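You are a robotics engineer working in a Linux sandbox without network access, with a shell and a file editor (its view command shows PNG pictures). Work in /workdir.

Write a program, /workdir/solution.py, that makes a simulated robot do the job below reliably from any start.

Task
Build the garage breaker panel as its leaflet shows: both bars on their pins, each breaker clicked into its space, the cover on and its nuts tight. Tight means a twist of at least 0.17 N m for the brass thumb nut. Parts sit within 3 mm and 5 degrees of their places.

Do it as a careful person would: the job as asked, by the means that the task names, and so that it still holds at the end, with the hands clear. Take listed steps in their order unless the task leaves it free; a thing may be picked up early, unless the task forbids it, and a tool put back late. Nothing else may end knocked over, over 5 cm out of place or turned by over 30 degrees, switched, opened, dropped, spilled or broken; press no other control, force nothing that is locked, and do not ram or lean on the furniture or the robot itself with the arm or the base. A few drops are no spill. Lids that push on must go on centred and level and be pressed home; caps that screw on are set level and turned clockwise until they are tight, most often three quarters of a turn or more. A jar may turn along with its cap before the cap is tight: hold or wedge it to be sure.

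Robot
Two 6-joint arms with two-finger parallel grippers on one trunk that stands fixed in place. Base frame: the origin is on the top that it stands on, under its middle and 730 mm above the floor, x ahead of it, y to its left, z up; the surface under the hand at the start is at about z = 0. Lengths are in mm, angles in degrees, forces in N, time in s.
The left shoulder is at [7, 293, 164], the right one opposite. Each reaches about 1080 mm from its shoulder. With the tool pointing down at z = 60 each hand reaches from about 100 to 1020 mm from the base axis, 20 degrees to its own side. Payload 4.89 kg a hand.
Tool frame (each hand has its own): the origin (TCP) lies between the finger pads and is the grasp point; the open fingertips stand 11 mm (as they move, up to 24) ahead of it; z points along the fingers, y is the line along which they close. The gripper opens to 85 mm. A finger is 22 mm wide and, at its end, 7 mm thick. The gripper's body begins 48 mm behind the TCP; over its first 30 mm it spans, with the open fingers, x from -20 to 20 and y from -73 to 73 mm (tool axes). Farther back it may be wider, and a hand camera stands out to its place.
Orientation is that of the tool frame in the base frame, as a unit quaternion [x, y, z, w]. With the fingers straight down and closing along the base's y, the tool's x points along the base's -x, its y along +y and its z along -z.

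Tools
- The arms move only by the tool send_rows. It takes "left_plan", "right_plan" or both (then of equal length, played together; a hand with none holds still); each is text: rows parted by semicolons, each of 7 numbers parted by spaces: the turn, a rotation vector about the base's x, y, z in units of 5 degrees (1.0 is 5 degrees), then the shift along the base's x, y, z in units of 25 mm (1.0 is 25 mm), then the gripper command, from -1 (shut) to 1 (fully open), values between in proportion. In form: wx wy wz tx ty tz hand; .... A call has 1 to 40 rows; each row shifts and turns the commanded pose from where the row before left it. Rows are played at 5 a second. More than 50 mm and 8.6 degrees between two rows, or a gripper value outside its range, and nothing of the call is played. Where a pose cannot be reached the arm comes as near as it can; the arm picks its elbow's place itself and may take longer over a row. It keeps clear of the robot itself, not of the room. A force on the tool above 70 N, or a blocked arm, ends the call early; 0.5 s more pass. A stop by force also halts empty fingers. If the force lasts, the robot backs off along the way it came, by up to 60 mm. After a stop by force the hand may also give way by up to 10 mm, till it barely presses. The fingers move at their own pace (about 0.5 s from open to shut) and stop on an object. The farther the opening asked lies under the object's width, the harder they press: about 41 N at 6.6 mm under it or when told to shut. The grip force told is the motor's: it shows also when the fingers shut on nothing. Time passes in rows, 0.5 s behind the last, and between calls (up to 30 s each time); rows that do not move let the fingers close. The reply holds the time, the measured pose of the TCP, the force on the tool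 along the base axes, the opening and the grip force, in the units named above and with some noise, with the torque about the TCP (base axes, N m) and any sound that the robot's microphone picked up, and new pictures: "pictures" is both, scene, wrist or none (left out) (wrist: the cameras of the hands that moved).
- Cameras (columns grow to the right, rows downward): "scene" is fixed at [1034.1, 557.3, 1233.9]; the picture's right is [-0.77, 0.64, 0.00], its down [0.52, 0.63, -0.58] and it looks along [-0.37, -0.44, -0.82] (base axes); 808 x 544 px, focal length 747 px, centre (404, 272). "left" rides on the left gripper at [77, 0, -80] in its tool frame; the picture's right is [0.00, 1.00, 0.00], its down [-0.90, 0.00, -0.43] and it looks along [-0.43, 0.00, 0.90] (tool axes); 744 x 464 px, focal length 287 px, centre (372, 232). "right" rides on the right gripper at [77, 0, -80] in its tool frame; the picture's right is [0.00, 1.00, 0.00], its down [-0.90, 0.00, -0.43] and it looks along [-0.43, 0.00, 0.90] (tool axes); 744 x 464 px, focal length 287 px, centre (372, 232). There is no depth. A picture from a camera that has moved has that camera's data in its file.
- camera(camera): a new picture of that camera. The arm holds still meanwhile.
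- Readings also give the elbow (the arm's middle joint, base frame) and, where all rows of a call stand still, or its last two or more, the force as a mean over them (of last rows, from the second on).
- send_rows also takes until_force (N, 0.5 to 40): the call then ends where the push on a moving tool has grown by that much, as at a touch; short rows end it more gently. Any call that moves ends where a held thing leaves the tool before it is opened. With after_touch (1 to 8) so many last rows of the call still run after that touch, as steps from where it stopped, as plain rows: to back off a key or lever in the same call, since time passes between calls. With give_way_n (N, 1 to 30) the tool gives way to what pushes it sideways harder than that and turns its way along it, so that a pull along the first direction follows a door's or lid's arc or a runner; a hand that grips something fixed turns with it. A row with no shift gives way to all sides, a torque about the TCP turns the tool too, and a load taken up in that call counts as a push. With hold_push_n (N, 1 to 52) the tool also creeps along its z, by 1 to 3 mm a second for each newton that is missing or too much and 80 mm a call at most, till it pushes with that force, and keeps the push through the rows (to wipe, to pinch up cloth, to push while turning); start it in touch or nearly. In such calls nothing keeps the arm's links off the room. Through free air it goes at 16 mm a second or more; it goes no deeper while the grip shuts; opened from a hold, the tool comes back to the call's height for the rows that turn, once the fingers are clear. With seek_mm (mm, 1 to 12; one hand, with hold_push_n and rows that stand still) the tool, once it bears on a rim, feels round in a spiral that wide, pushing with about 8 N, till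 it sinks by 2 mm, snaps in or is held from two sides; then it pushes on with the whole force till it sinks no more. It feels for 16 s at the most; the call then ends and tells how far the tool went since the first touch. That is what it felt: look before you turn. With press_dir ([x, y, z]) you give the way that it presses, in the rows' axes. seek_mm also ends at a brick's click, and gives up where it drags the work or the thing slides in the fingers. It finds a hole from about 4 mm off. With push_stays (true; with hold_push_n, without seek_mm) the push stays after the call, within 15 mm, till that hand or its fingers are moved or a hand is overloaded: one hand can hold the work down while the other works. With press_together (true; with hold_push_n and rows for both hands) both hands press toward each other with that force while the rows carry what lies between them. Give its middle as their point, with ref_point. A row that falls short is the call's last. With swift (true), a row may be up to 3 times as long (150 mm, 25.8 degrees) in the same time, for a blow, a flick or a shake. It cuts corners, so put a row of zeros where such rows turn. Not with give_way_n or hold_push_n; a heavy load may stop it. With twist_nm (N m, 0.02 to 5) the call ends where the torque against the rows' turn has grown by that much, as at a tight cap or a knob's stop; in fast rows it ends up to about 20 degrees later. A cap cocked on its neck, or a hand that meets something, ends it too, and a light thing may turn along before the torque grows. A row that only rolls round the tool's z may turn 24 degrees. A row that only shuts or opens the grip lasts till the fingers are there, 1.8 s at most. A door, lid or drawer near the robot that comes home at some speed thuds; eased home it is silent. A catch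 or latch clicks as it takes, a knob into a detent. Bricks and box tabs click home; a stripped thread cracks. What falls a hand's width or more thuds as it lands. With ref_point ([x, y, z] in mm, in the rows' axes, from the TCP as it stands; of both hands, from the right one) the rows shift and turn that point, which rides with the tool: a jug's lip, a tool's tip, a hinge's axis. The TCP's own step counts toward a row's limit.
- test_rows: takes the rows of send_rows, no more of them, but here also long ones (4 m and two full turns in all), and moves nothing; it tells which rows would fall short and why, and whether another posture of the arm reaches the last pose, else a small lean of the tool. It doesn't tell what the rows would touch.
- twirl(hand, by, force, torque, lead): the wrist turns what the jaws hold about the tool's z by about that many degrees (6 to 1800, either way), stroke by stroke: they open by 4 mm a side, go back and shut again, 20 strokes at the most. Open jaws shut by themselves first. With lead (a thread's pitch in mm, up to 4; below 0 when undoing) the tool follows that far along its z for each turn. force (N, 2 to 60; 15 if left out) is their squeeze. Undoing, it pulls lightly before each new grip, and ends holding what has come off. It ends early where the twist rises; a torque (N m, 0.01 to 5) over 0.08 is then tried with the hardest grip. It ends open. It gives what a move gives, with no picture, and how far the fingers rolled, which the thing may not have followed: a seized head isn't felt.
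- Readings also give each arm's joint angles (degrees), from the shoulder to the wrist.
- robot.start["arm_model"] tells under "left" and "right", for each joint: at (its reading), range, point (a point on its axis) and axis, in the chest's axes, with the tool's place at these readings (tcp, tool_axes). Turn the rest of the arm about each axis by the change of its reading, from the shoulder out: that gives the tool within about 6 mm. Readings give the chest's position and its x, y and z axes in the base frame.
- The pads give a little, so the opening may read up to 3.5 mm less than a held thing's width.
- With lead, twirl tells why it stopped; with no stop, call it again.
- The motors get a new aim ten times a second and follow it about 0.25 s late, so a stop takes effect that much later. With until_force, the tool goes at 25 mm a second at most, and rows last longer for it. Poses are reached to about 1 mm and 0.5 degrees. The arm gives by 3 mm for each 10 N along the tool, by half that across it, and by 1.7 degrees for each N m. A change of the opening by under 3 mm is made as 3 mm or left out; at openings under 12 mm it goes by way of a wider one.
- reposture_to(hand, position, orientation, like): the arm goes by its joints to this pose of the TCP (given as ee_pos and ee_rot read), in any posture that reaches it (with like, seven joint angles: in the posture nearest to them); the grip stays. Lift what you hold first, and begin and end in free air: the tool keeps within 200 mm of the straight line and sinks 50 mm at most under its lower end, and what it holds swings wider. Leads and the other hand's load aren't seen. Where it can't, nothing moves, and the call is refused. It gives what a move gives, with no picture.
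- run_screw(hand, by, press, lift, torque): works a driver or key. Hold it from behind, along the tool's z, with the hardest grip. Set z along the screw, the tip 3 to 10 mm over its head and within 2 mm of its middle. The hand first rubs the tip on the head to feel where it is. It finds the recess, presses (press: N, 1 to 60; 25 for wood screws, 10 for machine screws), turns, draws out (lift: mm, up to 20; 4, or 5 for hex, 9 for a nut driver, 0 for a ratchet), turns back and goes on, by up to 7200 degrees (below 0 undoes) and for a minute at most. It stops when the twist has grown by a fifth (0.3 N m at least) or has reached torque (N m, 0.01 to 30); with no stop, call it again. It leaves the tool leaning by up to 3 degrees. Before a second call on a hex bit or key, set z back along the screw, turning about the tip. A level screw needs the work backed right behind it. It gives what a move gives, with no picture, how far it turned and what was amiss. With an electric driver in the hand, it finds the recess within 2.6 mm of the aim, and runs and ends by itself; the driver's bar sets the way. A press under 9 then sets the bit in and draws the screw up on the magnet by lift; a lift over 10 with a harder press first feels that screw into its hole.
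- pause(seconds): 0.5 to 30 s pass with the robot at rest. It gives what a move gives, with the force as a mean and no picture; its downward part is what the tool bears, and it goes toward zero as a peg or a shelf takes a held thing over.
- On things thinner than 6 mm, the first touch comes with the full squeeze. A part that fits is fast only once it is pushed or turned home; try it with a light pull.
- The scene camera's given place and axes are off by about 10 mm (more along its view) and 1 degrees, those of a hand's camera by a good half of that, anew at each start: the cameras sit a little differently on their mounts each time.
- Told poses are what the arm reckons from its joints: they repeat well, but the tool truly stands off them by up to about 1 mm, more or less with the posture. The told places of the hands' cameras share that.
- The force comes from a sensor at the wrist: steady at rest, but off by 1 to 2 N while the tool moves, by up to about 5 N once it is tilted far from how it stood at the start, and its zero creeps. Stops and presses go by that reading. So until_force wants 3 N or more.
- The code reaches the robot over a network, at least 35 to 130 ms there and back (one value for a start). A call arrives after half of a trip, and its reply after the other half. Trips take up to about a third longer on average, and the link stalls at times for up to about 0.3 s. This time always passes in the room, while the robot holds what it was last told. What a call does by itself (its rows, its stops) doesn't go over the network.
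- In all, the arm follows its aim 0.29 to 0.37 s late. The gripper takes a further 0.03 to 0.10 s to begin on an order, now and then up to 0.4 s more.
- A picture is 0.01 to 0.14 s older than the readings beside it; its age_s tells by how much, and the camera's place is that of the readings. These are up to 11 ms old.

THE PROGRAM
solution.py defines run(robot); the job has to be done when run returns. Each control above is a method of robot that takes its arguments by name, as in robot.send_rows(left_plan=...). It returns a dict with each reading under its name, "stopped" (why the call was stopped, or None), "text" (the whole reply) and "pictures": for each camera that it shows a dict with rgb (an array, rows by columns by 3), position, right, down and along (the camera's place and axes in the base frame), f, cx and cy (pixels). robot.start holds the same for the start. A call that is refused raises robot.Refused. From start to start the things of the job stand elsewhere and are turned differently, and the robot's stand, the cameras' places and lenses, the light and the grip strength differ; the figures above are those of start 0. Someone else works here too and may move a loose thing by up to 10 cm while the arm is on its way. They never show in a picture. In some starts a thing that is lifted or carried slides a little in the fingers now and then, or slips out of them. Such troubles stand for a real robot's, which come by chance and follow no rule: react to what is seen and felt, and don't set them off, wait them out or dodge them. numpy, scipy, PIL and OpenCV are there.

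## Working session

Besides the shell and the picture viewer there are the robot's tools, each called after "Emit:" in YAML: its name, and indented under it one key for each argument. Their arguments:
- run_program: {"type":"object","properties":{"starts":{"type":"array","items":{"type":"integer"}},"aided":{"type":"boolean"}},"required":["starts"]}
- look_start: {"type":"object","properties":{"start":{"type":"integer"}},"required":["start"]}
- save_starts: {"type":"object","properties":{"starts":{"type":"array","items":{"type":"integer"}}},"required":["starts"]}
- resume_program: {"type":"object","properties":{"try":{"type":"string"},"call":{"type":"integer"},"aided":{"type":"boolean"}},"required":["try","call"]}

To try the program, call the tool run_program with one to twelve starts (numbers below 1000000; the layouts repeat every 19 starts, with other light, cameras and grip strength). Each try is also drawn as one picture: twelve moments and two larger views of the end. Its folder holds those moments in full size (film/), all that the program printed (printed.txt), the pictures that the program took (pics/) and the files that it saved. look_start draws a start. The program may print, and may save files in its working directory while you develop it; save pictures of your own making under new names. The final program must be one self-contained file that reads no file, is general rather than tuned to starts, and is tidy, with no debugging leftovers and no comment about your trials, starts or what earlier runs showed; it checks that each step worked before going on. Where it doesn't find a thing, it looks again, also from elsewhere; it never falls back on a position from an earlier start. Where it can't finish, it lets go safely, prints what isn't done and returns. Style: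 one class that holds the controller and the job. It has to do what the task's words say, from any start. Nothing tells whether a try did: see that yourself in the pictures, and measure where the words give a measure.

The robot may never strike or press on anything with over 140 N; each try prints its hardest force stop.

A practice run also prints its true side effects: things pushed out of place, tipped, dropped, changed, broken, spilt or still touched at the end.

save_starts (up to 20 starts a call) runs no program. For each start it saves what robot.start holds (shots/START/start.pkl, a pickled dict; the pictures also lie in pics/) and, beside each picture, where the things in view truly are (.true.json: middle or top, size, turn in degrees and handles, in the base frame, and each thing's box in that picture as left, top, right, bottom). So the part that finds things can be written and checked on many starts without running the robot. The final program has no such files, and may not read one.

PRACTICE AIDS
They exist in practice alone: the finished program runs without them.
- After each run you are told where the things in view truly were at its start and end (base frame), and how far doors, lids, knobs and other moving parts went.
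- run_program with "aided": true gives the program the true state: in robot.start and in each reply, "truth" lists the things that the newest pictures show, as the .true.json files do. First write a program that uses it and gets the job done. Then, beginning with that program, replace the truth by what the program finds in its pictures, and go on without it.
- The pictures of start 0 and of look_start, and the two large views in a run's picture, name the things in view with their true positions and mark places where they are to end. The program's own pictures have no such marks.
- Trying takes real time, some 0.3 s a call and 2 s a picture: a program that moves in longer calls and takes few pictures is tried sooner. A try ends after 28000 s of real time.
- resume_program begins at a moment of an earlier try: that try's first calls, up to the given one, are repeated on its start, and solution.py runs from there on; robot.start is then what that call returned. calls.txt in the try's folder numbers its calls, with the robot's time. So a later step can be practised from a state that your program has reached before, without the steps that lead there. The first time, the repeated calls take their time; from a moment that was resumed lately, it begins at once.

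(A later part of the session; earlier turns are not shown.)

View /workdir/v/a.png

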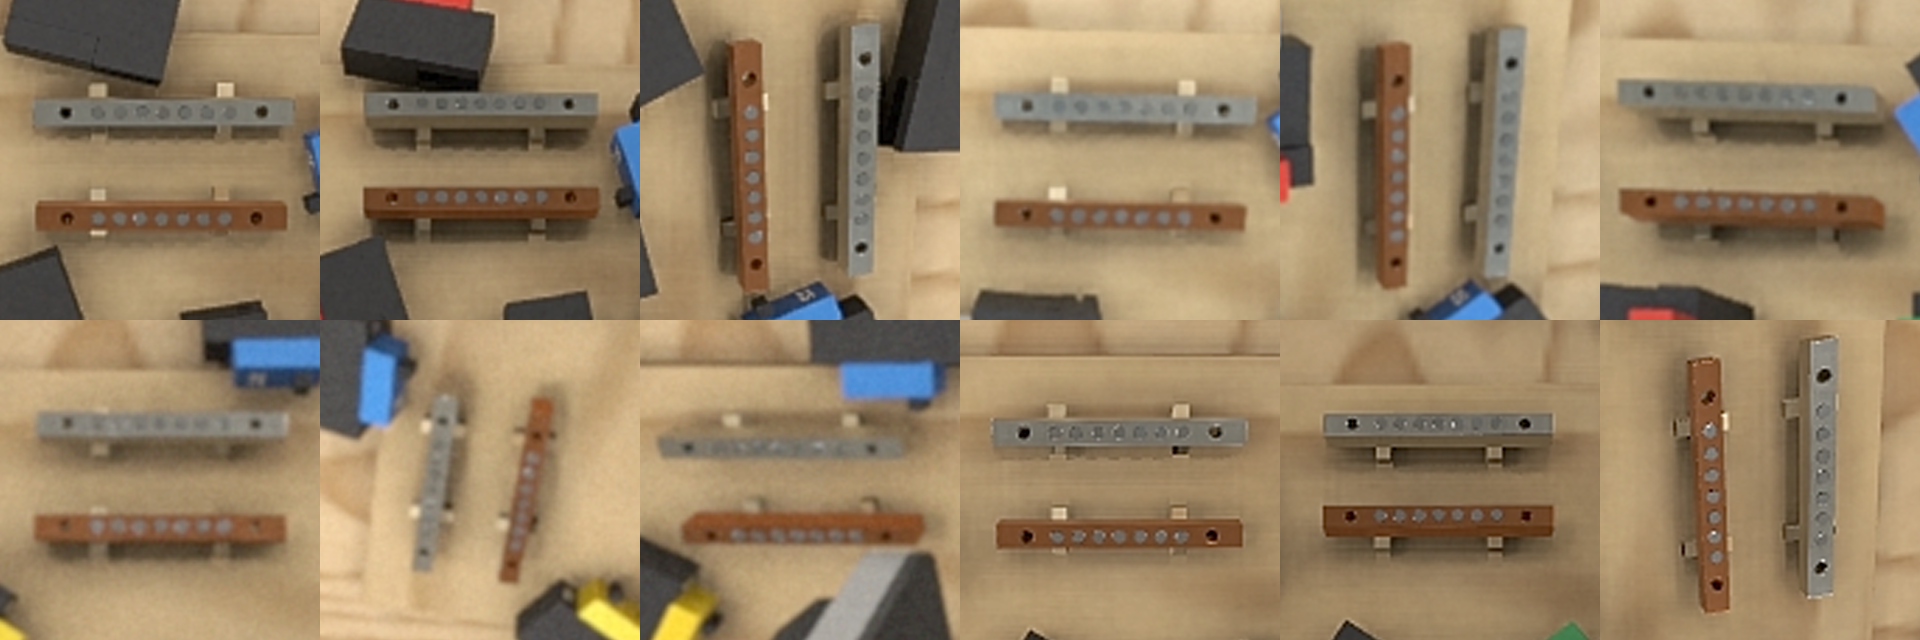

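```bash
cd /workdir && ls && wc -l src/*.py && cat src/10_geom.py src/20_view.py
```

```text
ba0.py
ba1.py
cal0.pkl
data.py
dev0.py
dv.py
g0.py
lib0.py
lib1.py
mont.py
pics
runs
shots
solution.py
src
start0
v
  196 src/10_geom.py
  139 src/20_view.py
  122 src/30_models.py
   73 src/40_fit.py
  180 src/45_find.py
  710 total
"""Builds the garage breaker panel of the leaflet: bars, breakers, cover, thumb nuts."""
import itertools
from types import SimpleNamespace

import cv2
import numpy as np
from scipy import ndimage
from scipy.optimize import least_squares
from scipy.spatial.transform import Rotation

HANDS = ("left", "right")
OTHER = {"left": "right", "right": "left"}
X, Y, Z = np.eye(3)
BOARD = 12.0


# ---------------------------------------------------------------- poses and boxes
# A pose is a 4 x 4 matrix in mm. A box is a row: centre (3), half sizes (3), axes (9).

def pose(position=(0, 0, 0), rotation=np.eye(3)):
    result = np.eye(4)
    result[:3, :3], result[:3, 3] = rotation, position
    return result


def shift(x=0.0, y=0.0, z=0.0):
    return pose((x, y, z))


def turn(axis, degrees):
    return pose(rotation=Rotation.from_rotvec(np.multiply(axis, degrees), degrees=True).as_matrix())


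def unit(vectors):
    return vectors / np.maximum(np.linalg.norm(vectors, axis=-1, keepdims=True), 1e-9)


def frame(position, z, y):
    """The pose with this z axis whose y axis lies nearest to y."""
    z = unit(np.asarray(z, float))
    x = unit(np.cross(y, z))
    return pose(position, np.column_stack([x, np.cross(z, x), z]))


def inverse(p):
    return pose(-p[:3, :3].T @ p[:3, 3], p[:3, :3].T)


def moved(p, points):
    return np.asarray(points, float) @ p[:3, :3].T + p[:3, 3]


def turned_about(p, point, axis, degrees):
    return pose(point) @ turn(axis, degrees) @ pose(-np.asarray(point)) @ p


def difference(a, b):
    """Shift (mm) and rotation vector (degrees) that lead from pose a to pose b."""
    return b[:3, 3] - a[:3, 3], Rotation.from_matrix(b[:3, :3] @ a[:3, :3].T).as_rotvec(degrees=True)


def distance(a, b):
    return tuple(float(np.linalg.norm(part)) for part in difference(a, b))


def line(a, b, step=48.0, angle=8.3):
    """Poses along the straight way from a to b, without a."""
    way, rotation = difference(a, b)
    count = int(max(1, np.ceil(np.linalg.norm(way) / step), np.ceil(np.linalg.norm(rotation) / angle)))
    return [pose(a[:3, 3] + way * k / count, turn(rotation, k / count)[:3, :3] @ a[:3, :3])
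            for k in range(1, count + 1)]


def box(x0, x1, y0, y1, z0, z1):
    low, high = np.array([x0, y0, z0], float), np.array([x1, y1, z1], float)
    return np.r_[(low + high) / 2, abs(high - low) / 2, np.eye(3).ravel()]


def beam(a, b, radius, side):
    """The box round a link from a to b."""
    axes = frame(a, b - a, side)[:3, :3]
    return np.r_[(a + b) / 2, radius, radius, np.linalg.norm(b - a) / 2, axes.ravel()]


def placed(p, boxes):
    axes = p[:3, :3] @ boxes[:, 6:].reshape(-1, 3, 3)
    return np.c_[moved(p, boxes[:, :3]), boxes[:, 3:6], axes.reshape(-1, 9)]


def gap(first, second, limit=60.0):
    """The least gap between two sets of boxes by separating axes; below 0 where they overlap."""
    if not len(first) or not len(second):
        return limit
    offset = first[:, None, :3] - second[None, :, :3]
    local = np.einsum("ijk,jkl->ijl", offset, second[:, 6:].reshape(-1, 3, 3))
    rough = (abs(local) - second[:, 3:6]).max(2) - np.linalg.norm(first[:, 3:6], axis=1)[:, None]
    i, j = np.nonzero(rough < limit)
    if not len(i):
        return limit
    a, b = (s[:, 6:].reshape(-1, 3, 3).transpose(0, 2, 1) for s in (first[i], second[j]))
    axes = np.concatenate([a, b, unit(np.cross(a[:, :, None], b[:, None]).reshape(-1, 9, 3) + 1e-7)], 1)
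    apart = abs(axes @ offset[i, j][..., None])
    apart -= abs(axes @ a.transpose(0, 2, 1)) @ first[i, 3:6, None]
    apart -= abs(axes @ b.transpose(0, 2, 1)) @ second[j, 3:6, None]
    return min(limit, float(apart.max(1).min()))


def hidden(eye, points, boxes, slack=0.6):
    """Which of the points have one of the boxes between them and the eye."""
    if not len(boxes) or not len(points):
        return np.zeros(len(points), bool)
    axes = boxes[:, 6:].reshape(-1, 3, 3)
    origin = np.einsum("bk,bkl->bl", eye - boxes[:, :3], axes)[:, None]
    rays = points - eye
    step = 1 / (rays @ axes + 1e-9)
    middle, half = -origin * step, abs((boxes[:, None, 3:6] - 0.05) * step)
    enter, leave = (middle - half).max(2), (middle + half).min(2)
    return ((enter < leave) & (leave > 0) & (enter < 1 - slack / np.linalg.norm(rays, axis=1))).any(0)


# ---------------------------------------------------------------- the robot's shape

DOWN = turn(Y, 180)
CAMERA_MOUNT = frame((77, 0, -80), (-0.4297, 0, 0.903), (-0.903, 0, -0.4297))
UPPER_ARM, FOREARM, WRIST_SIDE, WRIST_LINK, WRIST_TO_TCP = 425.0, 392.0, 134.0, 100.0, 242.0
JOINT_LOW = np.array([-165, -90, 12, -60, 22, -171.0])
JOINT_HIGH = np.array([165, 105, 158, 265, 158, 171.0])
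OPEN = 85.0


def fingertip(width):
    """How far the fingertips stand ahead of the TCP at this opening."""
    return np.sqrt(57.1 ** 2 - (width / 2 - 4.9) ** 2) - 32.8


def gripper_boxes(width):
    """Pads, their brackets, knuckles, links, body and camera in the tool frame."""
    tip, half = fingertip(width), width / 2
    boxes = []
    for wide, inner, outer, back, front in ((11, 0, 7, 37.5, 0), (7.5, 7, 13, 45, 4), (14, 0, 32, 60, 39)):
        boxes += [box(-wide, wide, s * (half + inner), s * (half + outer), tip - back, tip - front)
                  for s in (-1, 1)]
    reach = max(half + 32, 62)
    camera = placed(CAMERA_MOUNT, box(-24, 24, -24, 24, -28, 1)[None])[0]
    return np.array(boxes + [box(-20, 20, -reach, reach, -100, -45), box(-38, 38, -38, 38, -150, -78),
                             box(30, 75, -12, 12, -135, -100), camera])


def arm_forward(base, side, joints):
    """The tool's pose and the boxes of the arm's links; side is 1 for the right arm, else -1."""
    pan, lift, elbow, pitch, swing, roll = np.radians(joints)
    out = np.array([np.cos(pan), side * np.sin(pan), 0])
    across = np.cross(Z, out)
    inward = side * across

    def along(angle):
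        return np.sin(angle) * out + np.cos(angle) * Z

    middle = base + UPPER_ARM * along(lift)
    end = middle + FOREARM * along(lift + elbow)
    link = along(lift + elbow - pitch + np.pi / 2)
    first = end + WRIST_SIDE * inward
    wrist = first + WRIST_LINK * link
    z = np.sin(swing) * np.cross(across, link) + np.cos(swing) * inward
    x = -np.cos(roll) * link - side * np.sin(roll) * np.cross(z, link)
    tool = pose(wrist + WRIST_TO_TCP * z, np.column_stack([x, np.cross(z, x), z]))
    links = [beam(base + 138 * inward, middle + 138 * inward, 58, across),
             beam(middle - 55 * inward, middle + 205 * inward, 60, Z),
             beam(middle, end, 45, across), beam(end - 55 * inward, first, 44, link),
             beam(first - 58 * link, wrist, 44, across), beam(wrist - 58 * z, wrist + 100 * z, 44, link)]
    return tool, np.array(links)


def arm_inverse(base, side, tool):
    """The joint angles for a tool pose with the elbow up, or None where it is out of reach."""
    z = tool[:3, 2]
    wrist = tool[:3, 3] - WRIST_TO_TCP * z - base
    radius = np.hypot(wrist[0], wrist[1])
    if radius < WRIST_SIDE + 25:
        return None
    heading = np.arctan2(wrist[1], wrist[0]) - side * np.arcsin(WRIST_SIDE / radius)
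    out = np.array([np.cos(heading), np.sin(heading), 0])
    across = np.cross(Z, out)
    link = unit(np.cross(z, across))
    ahead, up = (wrist - WRIST_LINK * link) @ out, (wrist - WRIST_LINK * link) @ Z
    cosine = (ahead ** 2 + up ** 2 - UPPER_ARM ** 2 - FOREARM ** 2) / (2 * UPPER_ARM * FOREARM)
    if abs(cosine) > 1:
        return None
    elbow = np.arccos(cosine)
    lift = np.arctan2(ahead, up) - np.arctan2(FOREARM * np.sin(elbow), UPPER_ARM + FOREARM * cosine)
    pitch = lift + elbow + np.arctan2(link @ Z, link @ out)
    swing = np.arccos(np.clip(side * z @ across, -1, 1))
    roll = np.arctan2(-side * np.cross(z, link) @ tool[:3, 0], -link @ tool[:3, 0])
    joints = np.degrees([side * heading, lift, elbow, pitch, swing, roll])
    return joints if (joints > JOINT_LOW).all() and (joints < JOINT_HIGH).all() else None



# ---------------------------------------------------------------- pictures

CORNERS = np.array(list(itertools.product((-1, 1), repeat=3)))


def corners(boxes):
    axes = boxes[:, 6:].reshape(-1, 3, 3)
    return boxes[:, None, :3] + (CORNERS * boxes[:, None, 3:6]) @ axes.transpose(0, 2, 1)


def take_view(picture, hand, robot_boxes):
    """A hand camera's picture with its told pose and the robot's parts that may block it."""
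    axes = Rotation.from_matrix(np.array([picture[k] for k in ("right", "down", "along")]).T).as_matrix()
    view = SimpleNamespace(hand=hand, rgb=np.array(picture["rgb"], np.uint8), f=picture["f"],
                           centre=np.array([picture["cx"], picture["cy"]]) - 0.5,
                           told=pose(picture["position"], axes))
    view.smooth = cv2.GaussianBlur(view.rgb.astype(np.float32), (0, 0), 0.6)
    view.robot = robot_boxes[(moved(inverse(view.told), corners(robot_boxes))[..., 2] > 25).all(1)]
    mount_view(view, np.eye(4))
    return view


def mount_view(view, mount):
    """Corrects the camera's pose, masks the robot, and takes the wood's tone as the colour standard."""
    view.camera = view.told @ mount
    view.free = np.ones(view.rgb.shape[:2], np.uint8)
    for outline in project(view, corners(view.robot)):
        cv2.fillConvexPoly(view.free, cv2.convexHull(outline.astype(np.int32)), 0)
    every = tones(view.smooth[::4, ::4][view.free[::4, ::4] > 0])
    every = every[every[:, 2] > 3.9]
    view.wood = np.array([0.24, -0.38, 4.8])
    for reach in (0.3, 0.2, 0.12, 0.1):
        near = np.linalg.norm(every[:, :2] - view.wood[:2], axis=1) < reach
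        if near.sum() > 200:
            view.wood = np.median(every[near], axis=0)


def project(view, points):
    local = (points - view.camera[:3, 3]) @ view.camera[:3, :3]
    return local[..., :2] * view.f / np.maximum(local[..., 2:], 1.0) + view.centre


def camera_rays(view, pixels):
    return unit(np.c_[(pixels - view.centre) / view.f, np.ones(len(pixels))])


def within(view, pixels, border=3):
    return ((pixels > border) & (pixels < np.array(view.free.shape[::-1]) - 1 - border)).all(-1)


def sample(image, pixels):
    """The image at a table of pixels, interpolated."""
    return cv2.remap(image, pixels.astype(np.float32), None, cv2.INTER_LINEAR)


def tones(rgb):
    """Red and blue against green, and the brightness, as logarithms."""
    r, g, b = np.moveaxis(np.log(rgb + 6), -1, 0)
    return np.stack([r - g, b - g, g], -1)


# Each hue is a stretch in the plane of the first two tones, reckoned from the wood's.
HUES = {"wood": (-0.02, 0.04, 0.08, -0.12), "grey": (-0.22, 0.36, -0.14, 0.22),
        "brass": (0.03, -0.36, 0.2, -0.85), "yellow": (-0.15, -0.5, 0.0, -1.4),
        "copper": (0.3, -0.18, 0.85, -0.65), "red": (0.65, 0.2, 1.1, 0.05),
        "green": (-0.6, -0.08, -1.0, -0.22), "blue": (-0.5, 0.65, -0.95, 0.85)}


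def hue_tables():
    grid = np.moveaxis(np.mgrid[-100:100, -100:100] / 50, 0, -1)
    weights = {}
    for name, ends in HUES.items():
        start, way = np.array(ends[:2]), np.subtract(ends[2:], ends[:2])
        nearest = start + np.clip((grid - start) @ way / (way @ way), 0, 1)[..., None] * way
        weights[name] = np.exp(-np.linalg.norm(grid - nearest, axis=-1) / 0.04)
    tables = {name: weight / sum(weights.values()) for name, weight in weights.items()}
    tables.update(dark=tables["grey"], white=tables["grey"], silver=tables["grey"], thing=1 - tables["wood"],
                  brass=tables["brass"] + 0.7 * tables["yellow"], any=np.ones(grid.shape[:2]))
    return {name: table.astype(np.float32) for name, table in tables.items()}


HUE_TABLES = hue_tables()
BRIGHTNESS = {"dark": (-9, -0.45), "white": (-0.3, 9), "silver": (-0.65, 9)}


def likeness(view, rgb, paint):
    """How well colours seen in a view suit a paint, from 0 to 1."""
    tone = tones(rgb) - view.wood
    cell = np.clip(tone[..., :2] * 50 + 100.5, 0, 199).astype(int)
    result = HUE_TABLES[paint][cell[..., 0], cell[..., 1]]
    if paint == "dark":
        result = np.maximum(result, np.clip((-1.1 - tone[..., 2]) * 3, 0, 1) * (tone[..., 0] < 0.3))
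    if paint in BRIGHTNESS:
        low, high = BRIGHTNESS[paint]
        result = result * np.clip(0.5 + np.minimum(tone[..., 2] - low, high - tone[..., 2]) * 3, 0, 1)
    return result


def small_move(values):
    return pose(values[:3], Rotation.from_rotvec(values[3:], degrees=True).as_matrix())


def calibrate(views):
    """How each camera sits on its mount: the rays to like features have to meet, most on the bench."""
    sift = cv2.SIFT_create(1200, contrastThreshold=0.012, enable_precise_upscale=True)
    found = [sift.detectAndCompute(cv2.cvtColor(v.rgb, cv2.COLOR_RGB2GRAY), v.free) for v in views]
    rays = [camera_rays(v, cv2.KeyPoint_convert(keys)) for v, (keys, _) in zip(views, found)]
    pairs = []
    for i, j in itertools.combinations(range(len(views)), 2):
        if np.linalg.norm(views[i].told[:3, 3] - views[j].told[:3, 3]) > 60:
            matches = cv2.BFMatcher().knnMatch(found[i][1], found[j][1], k=2)
            pairs += [(i, j, *rays[i][a.queryIdx], *rays[j][a.trainIdx])
                      for a, b in matches if a.distance < 0.7 * b.distance]
    pairs = np.array(pairs)

    def meeting(values):
        mounts = dict(zip(HANDS, map(small_move, values.reshape(2, 6))))
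        cameras = np.array([v.told @ mounts[v.hand] for v in views])
        first, second = cameras[pairs[:, 0].astype(int)], cameras[pairs[:, 1].astype(int)]
        a = np.einsum("nij,nj->ni", first[:, :3, :3], pairs[:, 2:5])
        b = np.einsum("nij,nj->ni", second[:, :3, :3], pairs[:, 5:8])
        between, normal = second[:, :3, 3] - first[:, :3, 3], np.cross(a, b)
        sine = np.linalg.norm(normal, axis=1) + 1e-6
        depth = (np.cross(between, b) * normal).sum(1) / sine ** 2
        return (between * normal).sum(1) / sine, first[:, 2, 3] + depth * a[:, 2], sine

    def errors(values, levels):
        miss, height, sine = meeting(values)
        off = np.where(height < BOARD / 2, height, height - BOARD) * sine
        return np.r_[miss, off * levels, values * np.tile([0.15, 0.15, 0.15, 1.2, 1.2, 1.2], 2)]

    values = np.zeros(12)
    miss, height, _ = meeting(values)
    pairs = pairs[(abs(miss) < 25) & (height > -40) & (height < 120)]
    for scale, levels in ((4, 0), (1.5, 0), (0.7, 0), (1, 0.5), (0.6, 0.7)):
        values = least_squares(errors, values, args=(levels,), loss="cauchy", f_scale=scale, max_nfev=15).x
    return dict(zip(HANDS, map(small_move, values.reshape(2, 6))))
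```

```bash
cd /workdir && cat src/30_models.py src/40_fit.py
```

```text
# ---------------------------------------------------------------- the parts' shapes
# An edge sample is a row: point, direction, the two faces' normals, the way out of the part.

PITCH, SEAT, RIM, BAR_SEAT = 19.6, 10.0, 53.0, 30.0
PINS = [(x, y) for y in (60, -60) for x in (-45, 45)]
STUDS = [(x, y) for y in (68, -68) for x in (-133, 133)]


def rectangle(x0, x1, y0, y1):
    return np.array([(x0, y0), (x1, y0), (x1, y1), (x0, y1)], float)


def circle(radius, x=0, y=0, count=20):
    angles = np.arange(count) * 2 * np.pi / count
    return np.c_[np.cos(angles), np.sin(angles)] * radius * (1 + 3.3 / count ** 2) + (x, y)


def edge_samples(a, b, first, second, out, step):
    count = max(1, round(np.linalg.norm(b - a) / step))
    return [np.r_[a + (b - a) * (k + 0.5) / count, unit(b - a), first, second, out] for k in range(count)]


def prism(outline, low, high, step=4.0):
    rows = []
    normals = unit(np.cross(np.c_[np.roll(outline, -1, 0) - outline, 0 * outline[:, 0]], Z))
    for k, (a, b) in enumerate(zip(outline, np.roll(outline, -1, 0))):
        side, before = normals[k], normals[k - 1]
        rows += edge_samples(np.r_[a, low], np.r_[a, high], side, before, side + before, step)
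        for z, face in ((low, -Z), (high, Z)):
            rows += edge_samples(np.r_[a, z], np.r_[b, z], side, face, side + face, step)
    return rows


def mark(outline, z, face=Z, hole=False, step=4.0):
    """The border of a patch or a hole in a level face."""
    rows = []
    for a, b in zip(outline, np.roll(outline, -1, 0)):
        out = np.cross(np.r_[b - a, 0], Z) * (-1 if hole else 1)
        rows += edge_samples(np.r_[a, z], np.r_[b, z], face, -face, out, step)
    return rows


def block(*limits, step=4.0):
    return prism(rectangle(*limits[:4]), *limits[4:], step)


def shape(boxes, edges, creases=False):
    """A part's model: solid boxes, and edge samples by the paint that lies inside them."""
    return SimpleNamespace(boxes=np.array([box(*b) if len(b) == 6 else b for b in boxes]), creases=creases,
                           edges=np.concatenate([rows for _, rows in edges]),
                           paints=np.concatenate([[paint] * len(rows) for paint, rows in edges]))


def breaker_shape(colour, poles):
    half = (poles * PITCH - 0.6) / 2
    body, cap = (-half, half, -37, 37, 0, 42), (1.5 - half, half - 1.5, -22, 22, 42, 58)
    toggle = (5.5 - half, half - 5.5, -16, -8, 58, 66)
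    cap_top = mark(rectangle(*toggle[:4]), 58, hole=True)
    return shape([body, cap, toggle], [("dark", block(*body) + block(*toggle, step=2.5)),
                                       (colour, block(*cap, step=3) + cap_top)])


def bar_shape(metal):
    body = (-60, 60, -6, 6, 0, 12)
    holes = sum((mark(circle(3.2, x, count=8), z, face, hole=True)
                 for x in (-45, 45) for z, face in ((12, Z), (0, -Z))), [])
    screws = sum((mark(circle(2.8, x, count=8), 13) for x in range(-30, 31, 10)), [])
    return shape([body], [(metal, block(*body, step=3) + holes), ("any", screws)], creases=True)


def nut_shape():
    solids = [placed(turn(Z, angle), box(-11.2, 11.2, -4.6, 4.6, 4, 14)[None])[0] for angle in range(0, 180, 45)]
    edges = prism(circle(12), 4, 14, 3) + prism(circle(6, count=14), 0, 4, 2)
    edges += mark(circle(3.1, count=10), 14, hole=True) + mark(circle(3.1, count=10), 0, -Z, hole=True)
    return shape(solids + [(-5, 5, -5, 5, 0, 4)], [("brass", edges)], creases=True)


def cover_shape():
    tabs = [(-30, 30, y - 2, y + 2, 1.3, 20) for y in (-45, 45)]
    plate = [(-150, 150, 23, 85, 0, 1.3), (-150, 150, -85, -23, 0, 1.3),
             (-150, -118, -23, 23, 0, 1.3), (118, 150, -23, 23, 0, 1.3)]
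    edges = block(-150, 150, -85, 85, 0, 1.3, step=8) + mark(rectangle(-118, 118, -23, 23), 1.3, hole=True, step=8)
    edges += sum((mark(circle(4, x, y, 10), 1.3, hole=True) for x, y in STUDS), [])
    return shape(plate + tabs, [("silver", edges), ("any", block(*tabs[0]) + block(*tabs[1]))])


def panel_shape():
    walls = [(-150, 150, 83, 85, 0, 51.5), (-150, 150, -85, -83, 0, 51.5),
             (-150, -148, -85, 85, 0, 51.5), (148, 150, -85, 85, 0, 51.5), (-150, 150, -85, 85, 0, 2)]
    pan = [(-120.6, 120.6, -43, 43, 2, 9), (-120.6, 120.6, 38.5, 43, 9, 18), (-120.6, 120.6, -43, -38.5, 9, 18)]
    posts = [(x - r, x + r, y - r, y + r, low, high)
             for x, y in STUDS for r, low, high in ((6, 2, RIM), (2.7, RIM, 70))]
    pins = [(x - r, x + r, y - r, y + r, low, high)
            for x, y in PINS for r, low, high in ((4.5, 2, BAR_SEAT), (2.5, BAR_SEAT, 42))]
    stabs = [(x - 0.8, x + 0.8, 12, 28, 9, 21) for x in (np.arange(12) - 5.5) * PITCH]
    dark = [row for row in block(-120.6, 120.6, -43, 43, 2, 18, step=7) if abs(row[1]) > 38.5]
    dark += [row for row in block(-120.6, 120.6, -38, 38, 2, 9) if abs(row[4]) > 0.5 and row[2] > 5]
    dark += sum((prism(circle(5.5, x, y, 12), 2, BAR_SEAT, 6) for x, y in PINS), [])
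    return shape(walls + pan + posts + pins + stabs,
                 [("grey", block(-150, 150, -85, 85, 0, 51.5, step=6)), ("dark", dark),
                  ("copper", mark(rectangle(-117.6, 117.6, 12, 28), 9.5, step=6))])


def leaflet_shape():
    """The sheet leans back over its prop; its printed face looks along -y."""
    lean = turn(X, 63.5)
    rows = np.array(mark(rectangle(-212, 212, 0, 300), 0, step=12)).reshape(-1, 5, 3) @ lean[:3, :3].T
    sheet = placed(lean, box(-212, 212, 0, 300, -4, 0)[None])[0]
    return shape([sheet], [("white", rows.reshape(-1, 15))])


def board_shape():
    return shape([(-425, 425, -172, 172, 0, BOARD)], [("wood", mark(rectangle(-425, 425, -172, 172), BOARD, step=12))])


POLES = {"white": 2, "green": 2, "blue": 1, "red": 1, "yellow": 1}
BARS = {"silver": 60, "copper": -60}
SHAPES = {**{colour: breaker_shape(colour, poles) for colour, poles in POLES.items()},
          **{metal: bar_shape(metal) for metal in BARS}, "nut": nut_shape(), "cover": cover_shape(),
          "panel": panel_shape(), "leaflet": leaflet_shape(), "board": board_shape()}


# ---------------------------------------------------------------- fitting shapes to pictures

NO_BOXES = np.zeros((0, 15))


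def visible_edges(model, place, view, others):
    """The numbers of the edge samples that a view shows, and which of them are creases."""
    eye = moved(inverse(place), view.camera[:3, 3])
    sight = unit(eye - model.edges[:, :3])
    first, second = (sight * model.edges[:, 6:9]).sum(1), (sight * model.edges[:, 9:12]).sum(1)
    crease = (first > 0.05) & (second > 0.05)
    sharp = (model.edges[:, 6:9] * model.edges[:, 9:12]).sum(1) < 0.5
    points = moved(place, model.edges[:, :3])
    shown = np.nonzero(((first * second < 0) | (crease & sharp & model.creases))
                       & within(view, project(view, points)))[0]
    blockers = np.concatenate([placed(place, model.boxes), view.robot, others])
    shown = shown[~hidden(view.camera[:3, 3], points[shown], blockers)]
    return shown, crease[shown]


def match_edges(model, place, view, shown, crease, reach):
    """For each sample: how far the picture's edge lies off, how sure that is, and the slope by the pose."""
    rows = model.edges[shown]
    points = moved(place, rows[:, :3])
    pixels = project(view, points)
    along = unit(project(view, points + 0.1 * rows[:, 3:6] @ place[:3, :3].T) - pixels)
    normal = along[:, ::-1] * (1, -1)
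    out = project(view, points + 0.1 * rows[:, 12:15] @ place[:3, :3].T) - pixels
    normal *= np.where((normal * out).sum(1) < 0, -1, 1)[:, None]
    steps = np.arange(-reach - 2, reach + 3)
    spots = pixels[:, None] + steps[:, None] * normal[:, None]
    colours = sum(sample(view.smooth, spots + k * along[:, None]) for k in (-1, 0, 1)) / 3
    inside = np.zeros(colours.shape[:2])
    for paint in set(model.paints[shown]):
        chosen = model.paints[shown] == paint
        inside[chosen] = likeness(view, colours[chosen], paint)
    slope = np.linalg.norm(colours[:, 2:] - colours[:, :-2], axis=2)
    before, middle, after = slope[:, :-2], slope[:, 1:-1], slope[:, 2:]
    contrast = middle / (np.linalg.norm(colours[:, 2:-2], axis=2) + 40)
    plain = (crease | np.isin(model.paints[shown], ("any", "wood")))[:, None]
    score = contrast ** 2 / (contrast ** 2 + 0.1 ** 2) * (middle >= before) * (middle > after)
    score *= (0.1 + 0.9 * np.maximum(inside[:, :-4], inside[:, 1:-3])) * np.where(plain, 0.8, 1 - 0.6 * inside[:, 4:])
    best = (score * np.exp(-(steps[2:-2] / reach) ** 2)).argmax(1)
    before, middle, after, score = (a[np.arange(len(best)), best] for a in (before, middle, after, score))
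    offset = best - reach + np.clip(0.5 * (after - before) / np.maximum(2 * middle - before - after, 1e-3), -1, 1)
    depth = (points - view.camera[:3, 3]) @ view.camera[:3, 2]
    pull = np.c_[normal * view.f, -(normal * (pixels - view.centre)).sum(1)] @ view.camera[:3, :3].T / depth[:, None]
    return offset, score, np.c_[pull, np.radians(np.cross(points - place[:3, 3], pull))]


def fit(model, place, views, others=NO_BOXES, reaches=(8, 6, 4, 3, 2, 2), sigma=(20, 20, 20, 20, 20, 20)):
    """Draws a model onto the pictures' edges. Gives its pose and the share of edges that are borne out.

    sigma tells how far the pose may be off at first: mm along and degrees about the base axes.
    """
    start, stiffness, quality = place, 1 / np.square(sigma), 0.0
    for number, reach in enumerate(reaches):
        if number % 2 == 0:
            sights = [(view, *visible_edges(model, place, view, others)) for view in views]
        matches = [match_edges(model, place, *sight, reach) for sight in sights if len(sight[1])]
        if sum(len(m[0]) for m in matches) < 25:
            return place, 0.0
        offset, score, slopes = map(np.concatenate, zip(*matches))
        gone, step = np.r_[difference(start, place)], np.zeros(6)
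        for _ in range(4):
            weight = score / (1 + ((offset - slopes @ step) / (0.3 * reach)) ** 2)
            step = np.linalg.solve(slopes.T @ (slopes * weight[:, None]) + np.diag(stiffness),
                                   slopes.T @ (weight * offset) - stiffness * gone)
        place = pose(place[:3, 3] + step[:3], small_move(step)[:3, :3] @ place[:3, :3])
        quality = float(np.mean(score * np.exp(-((offset - slopes @ step) / 1.2) ** 2)))
    return place, quality
```

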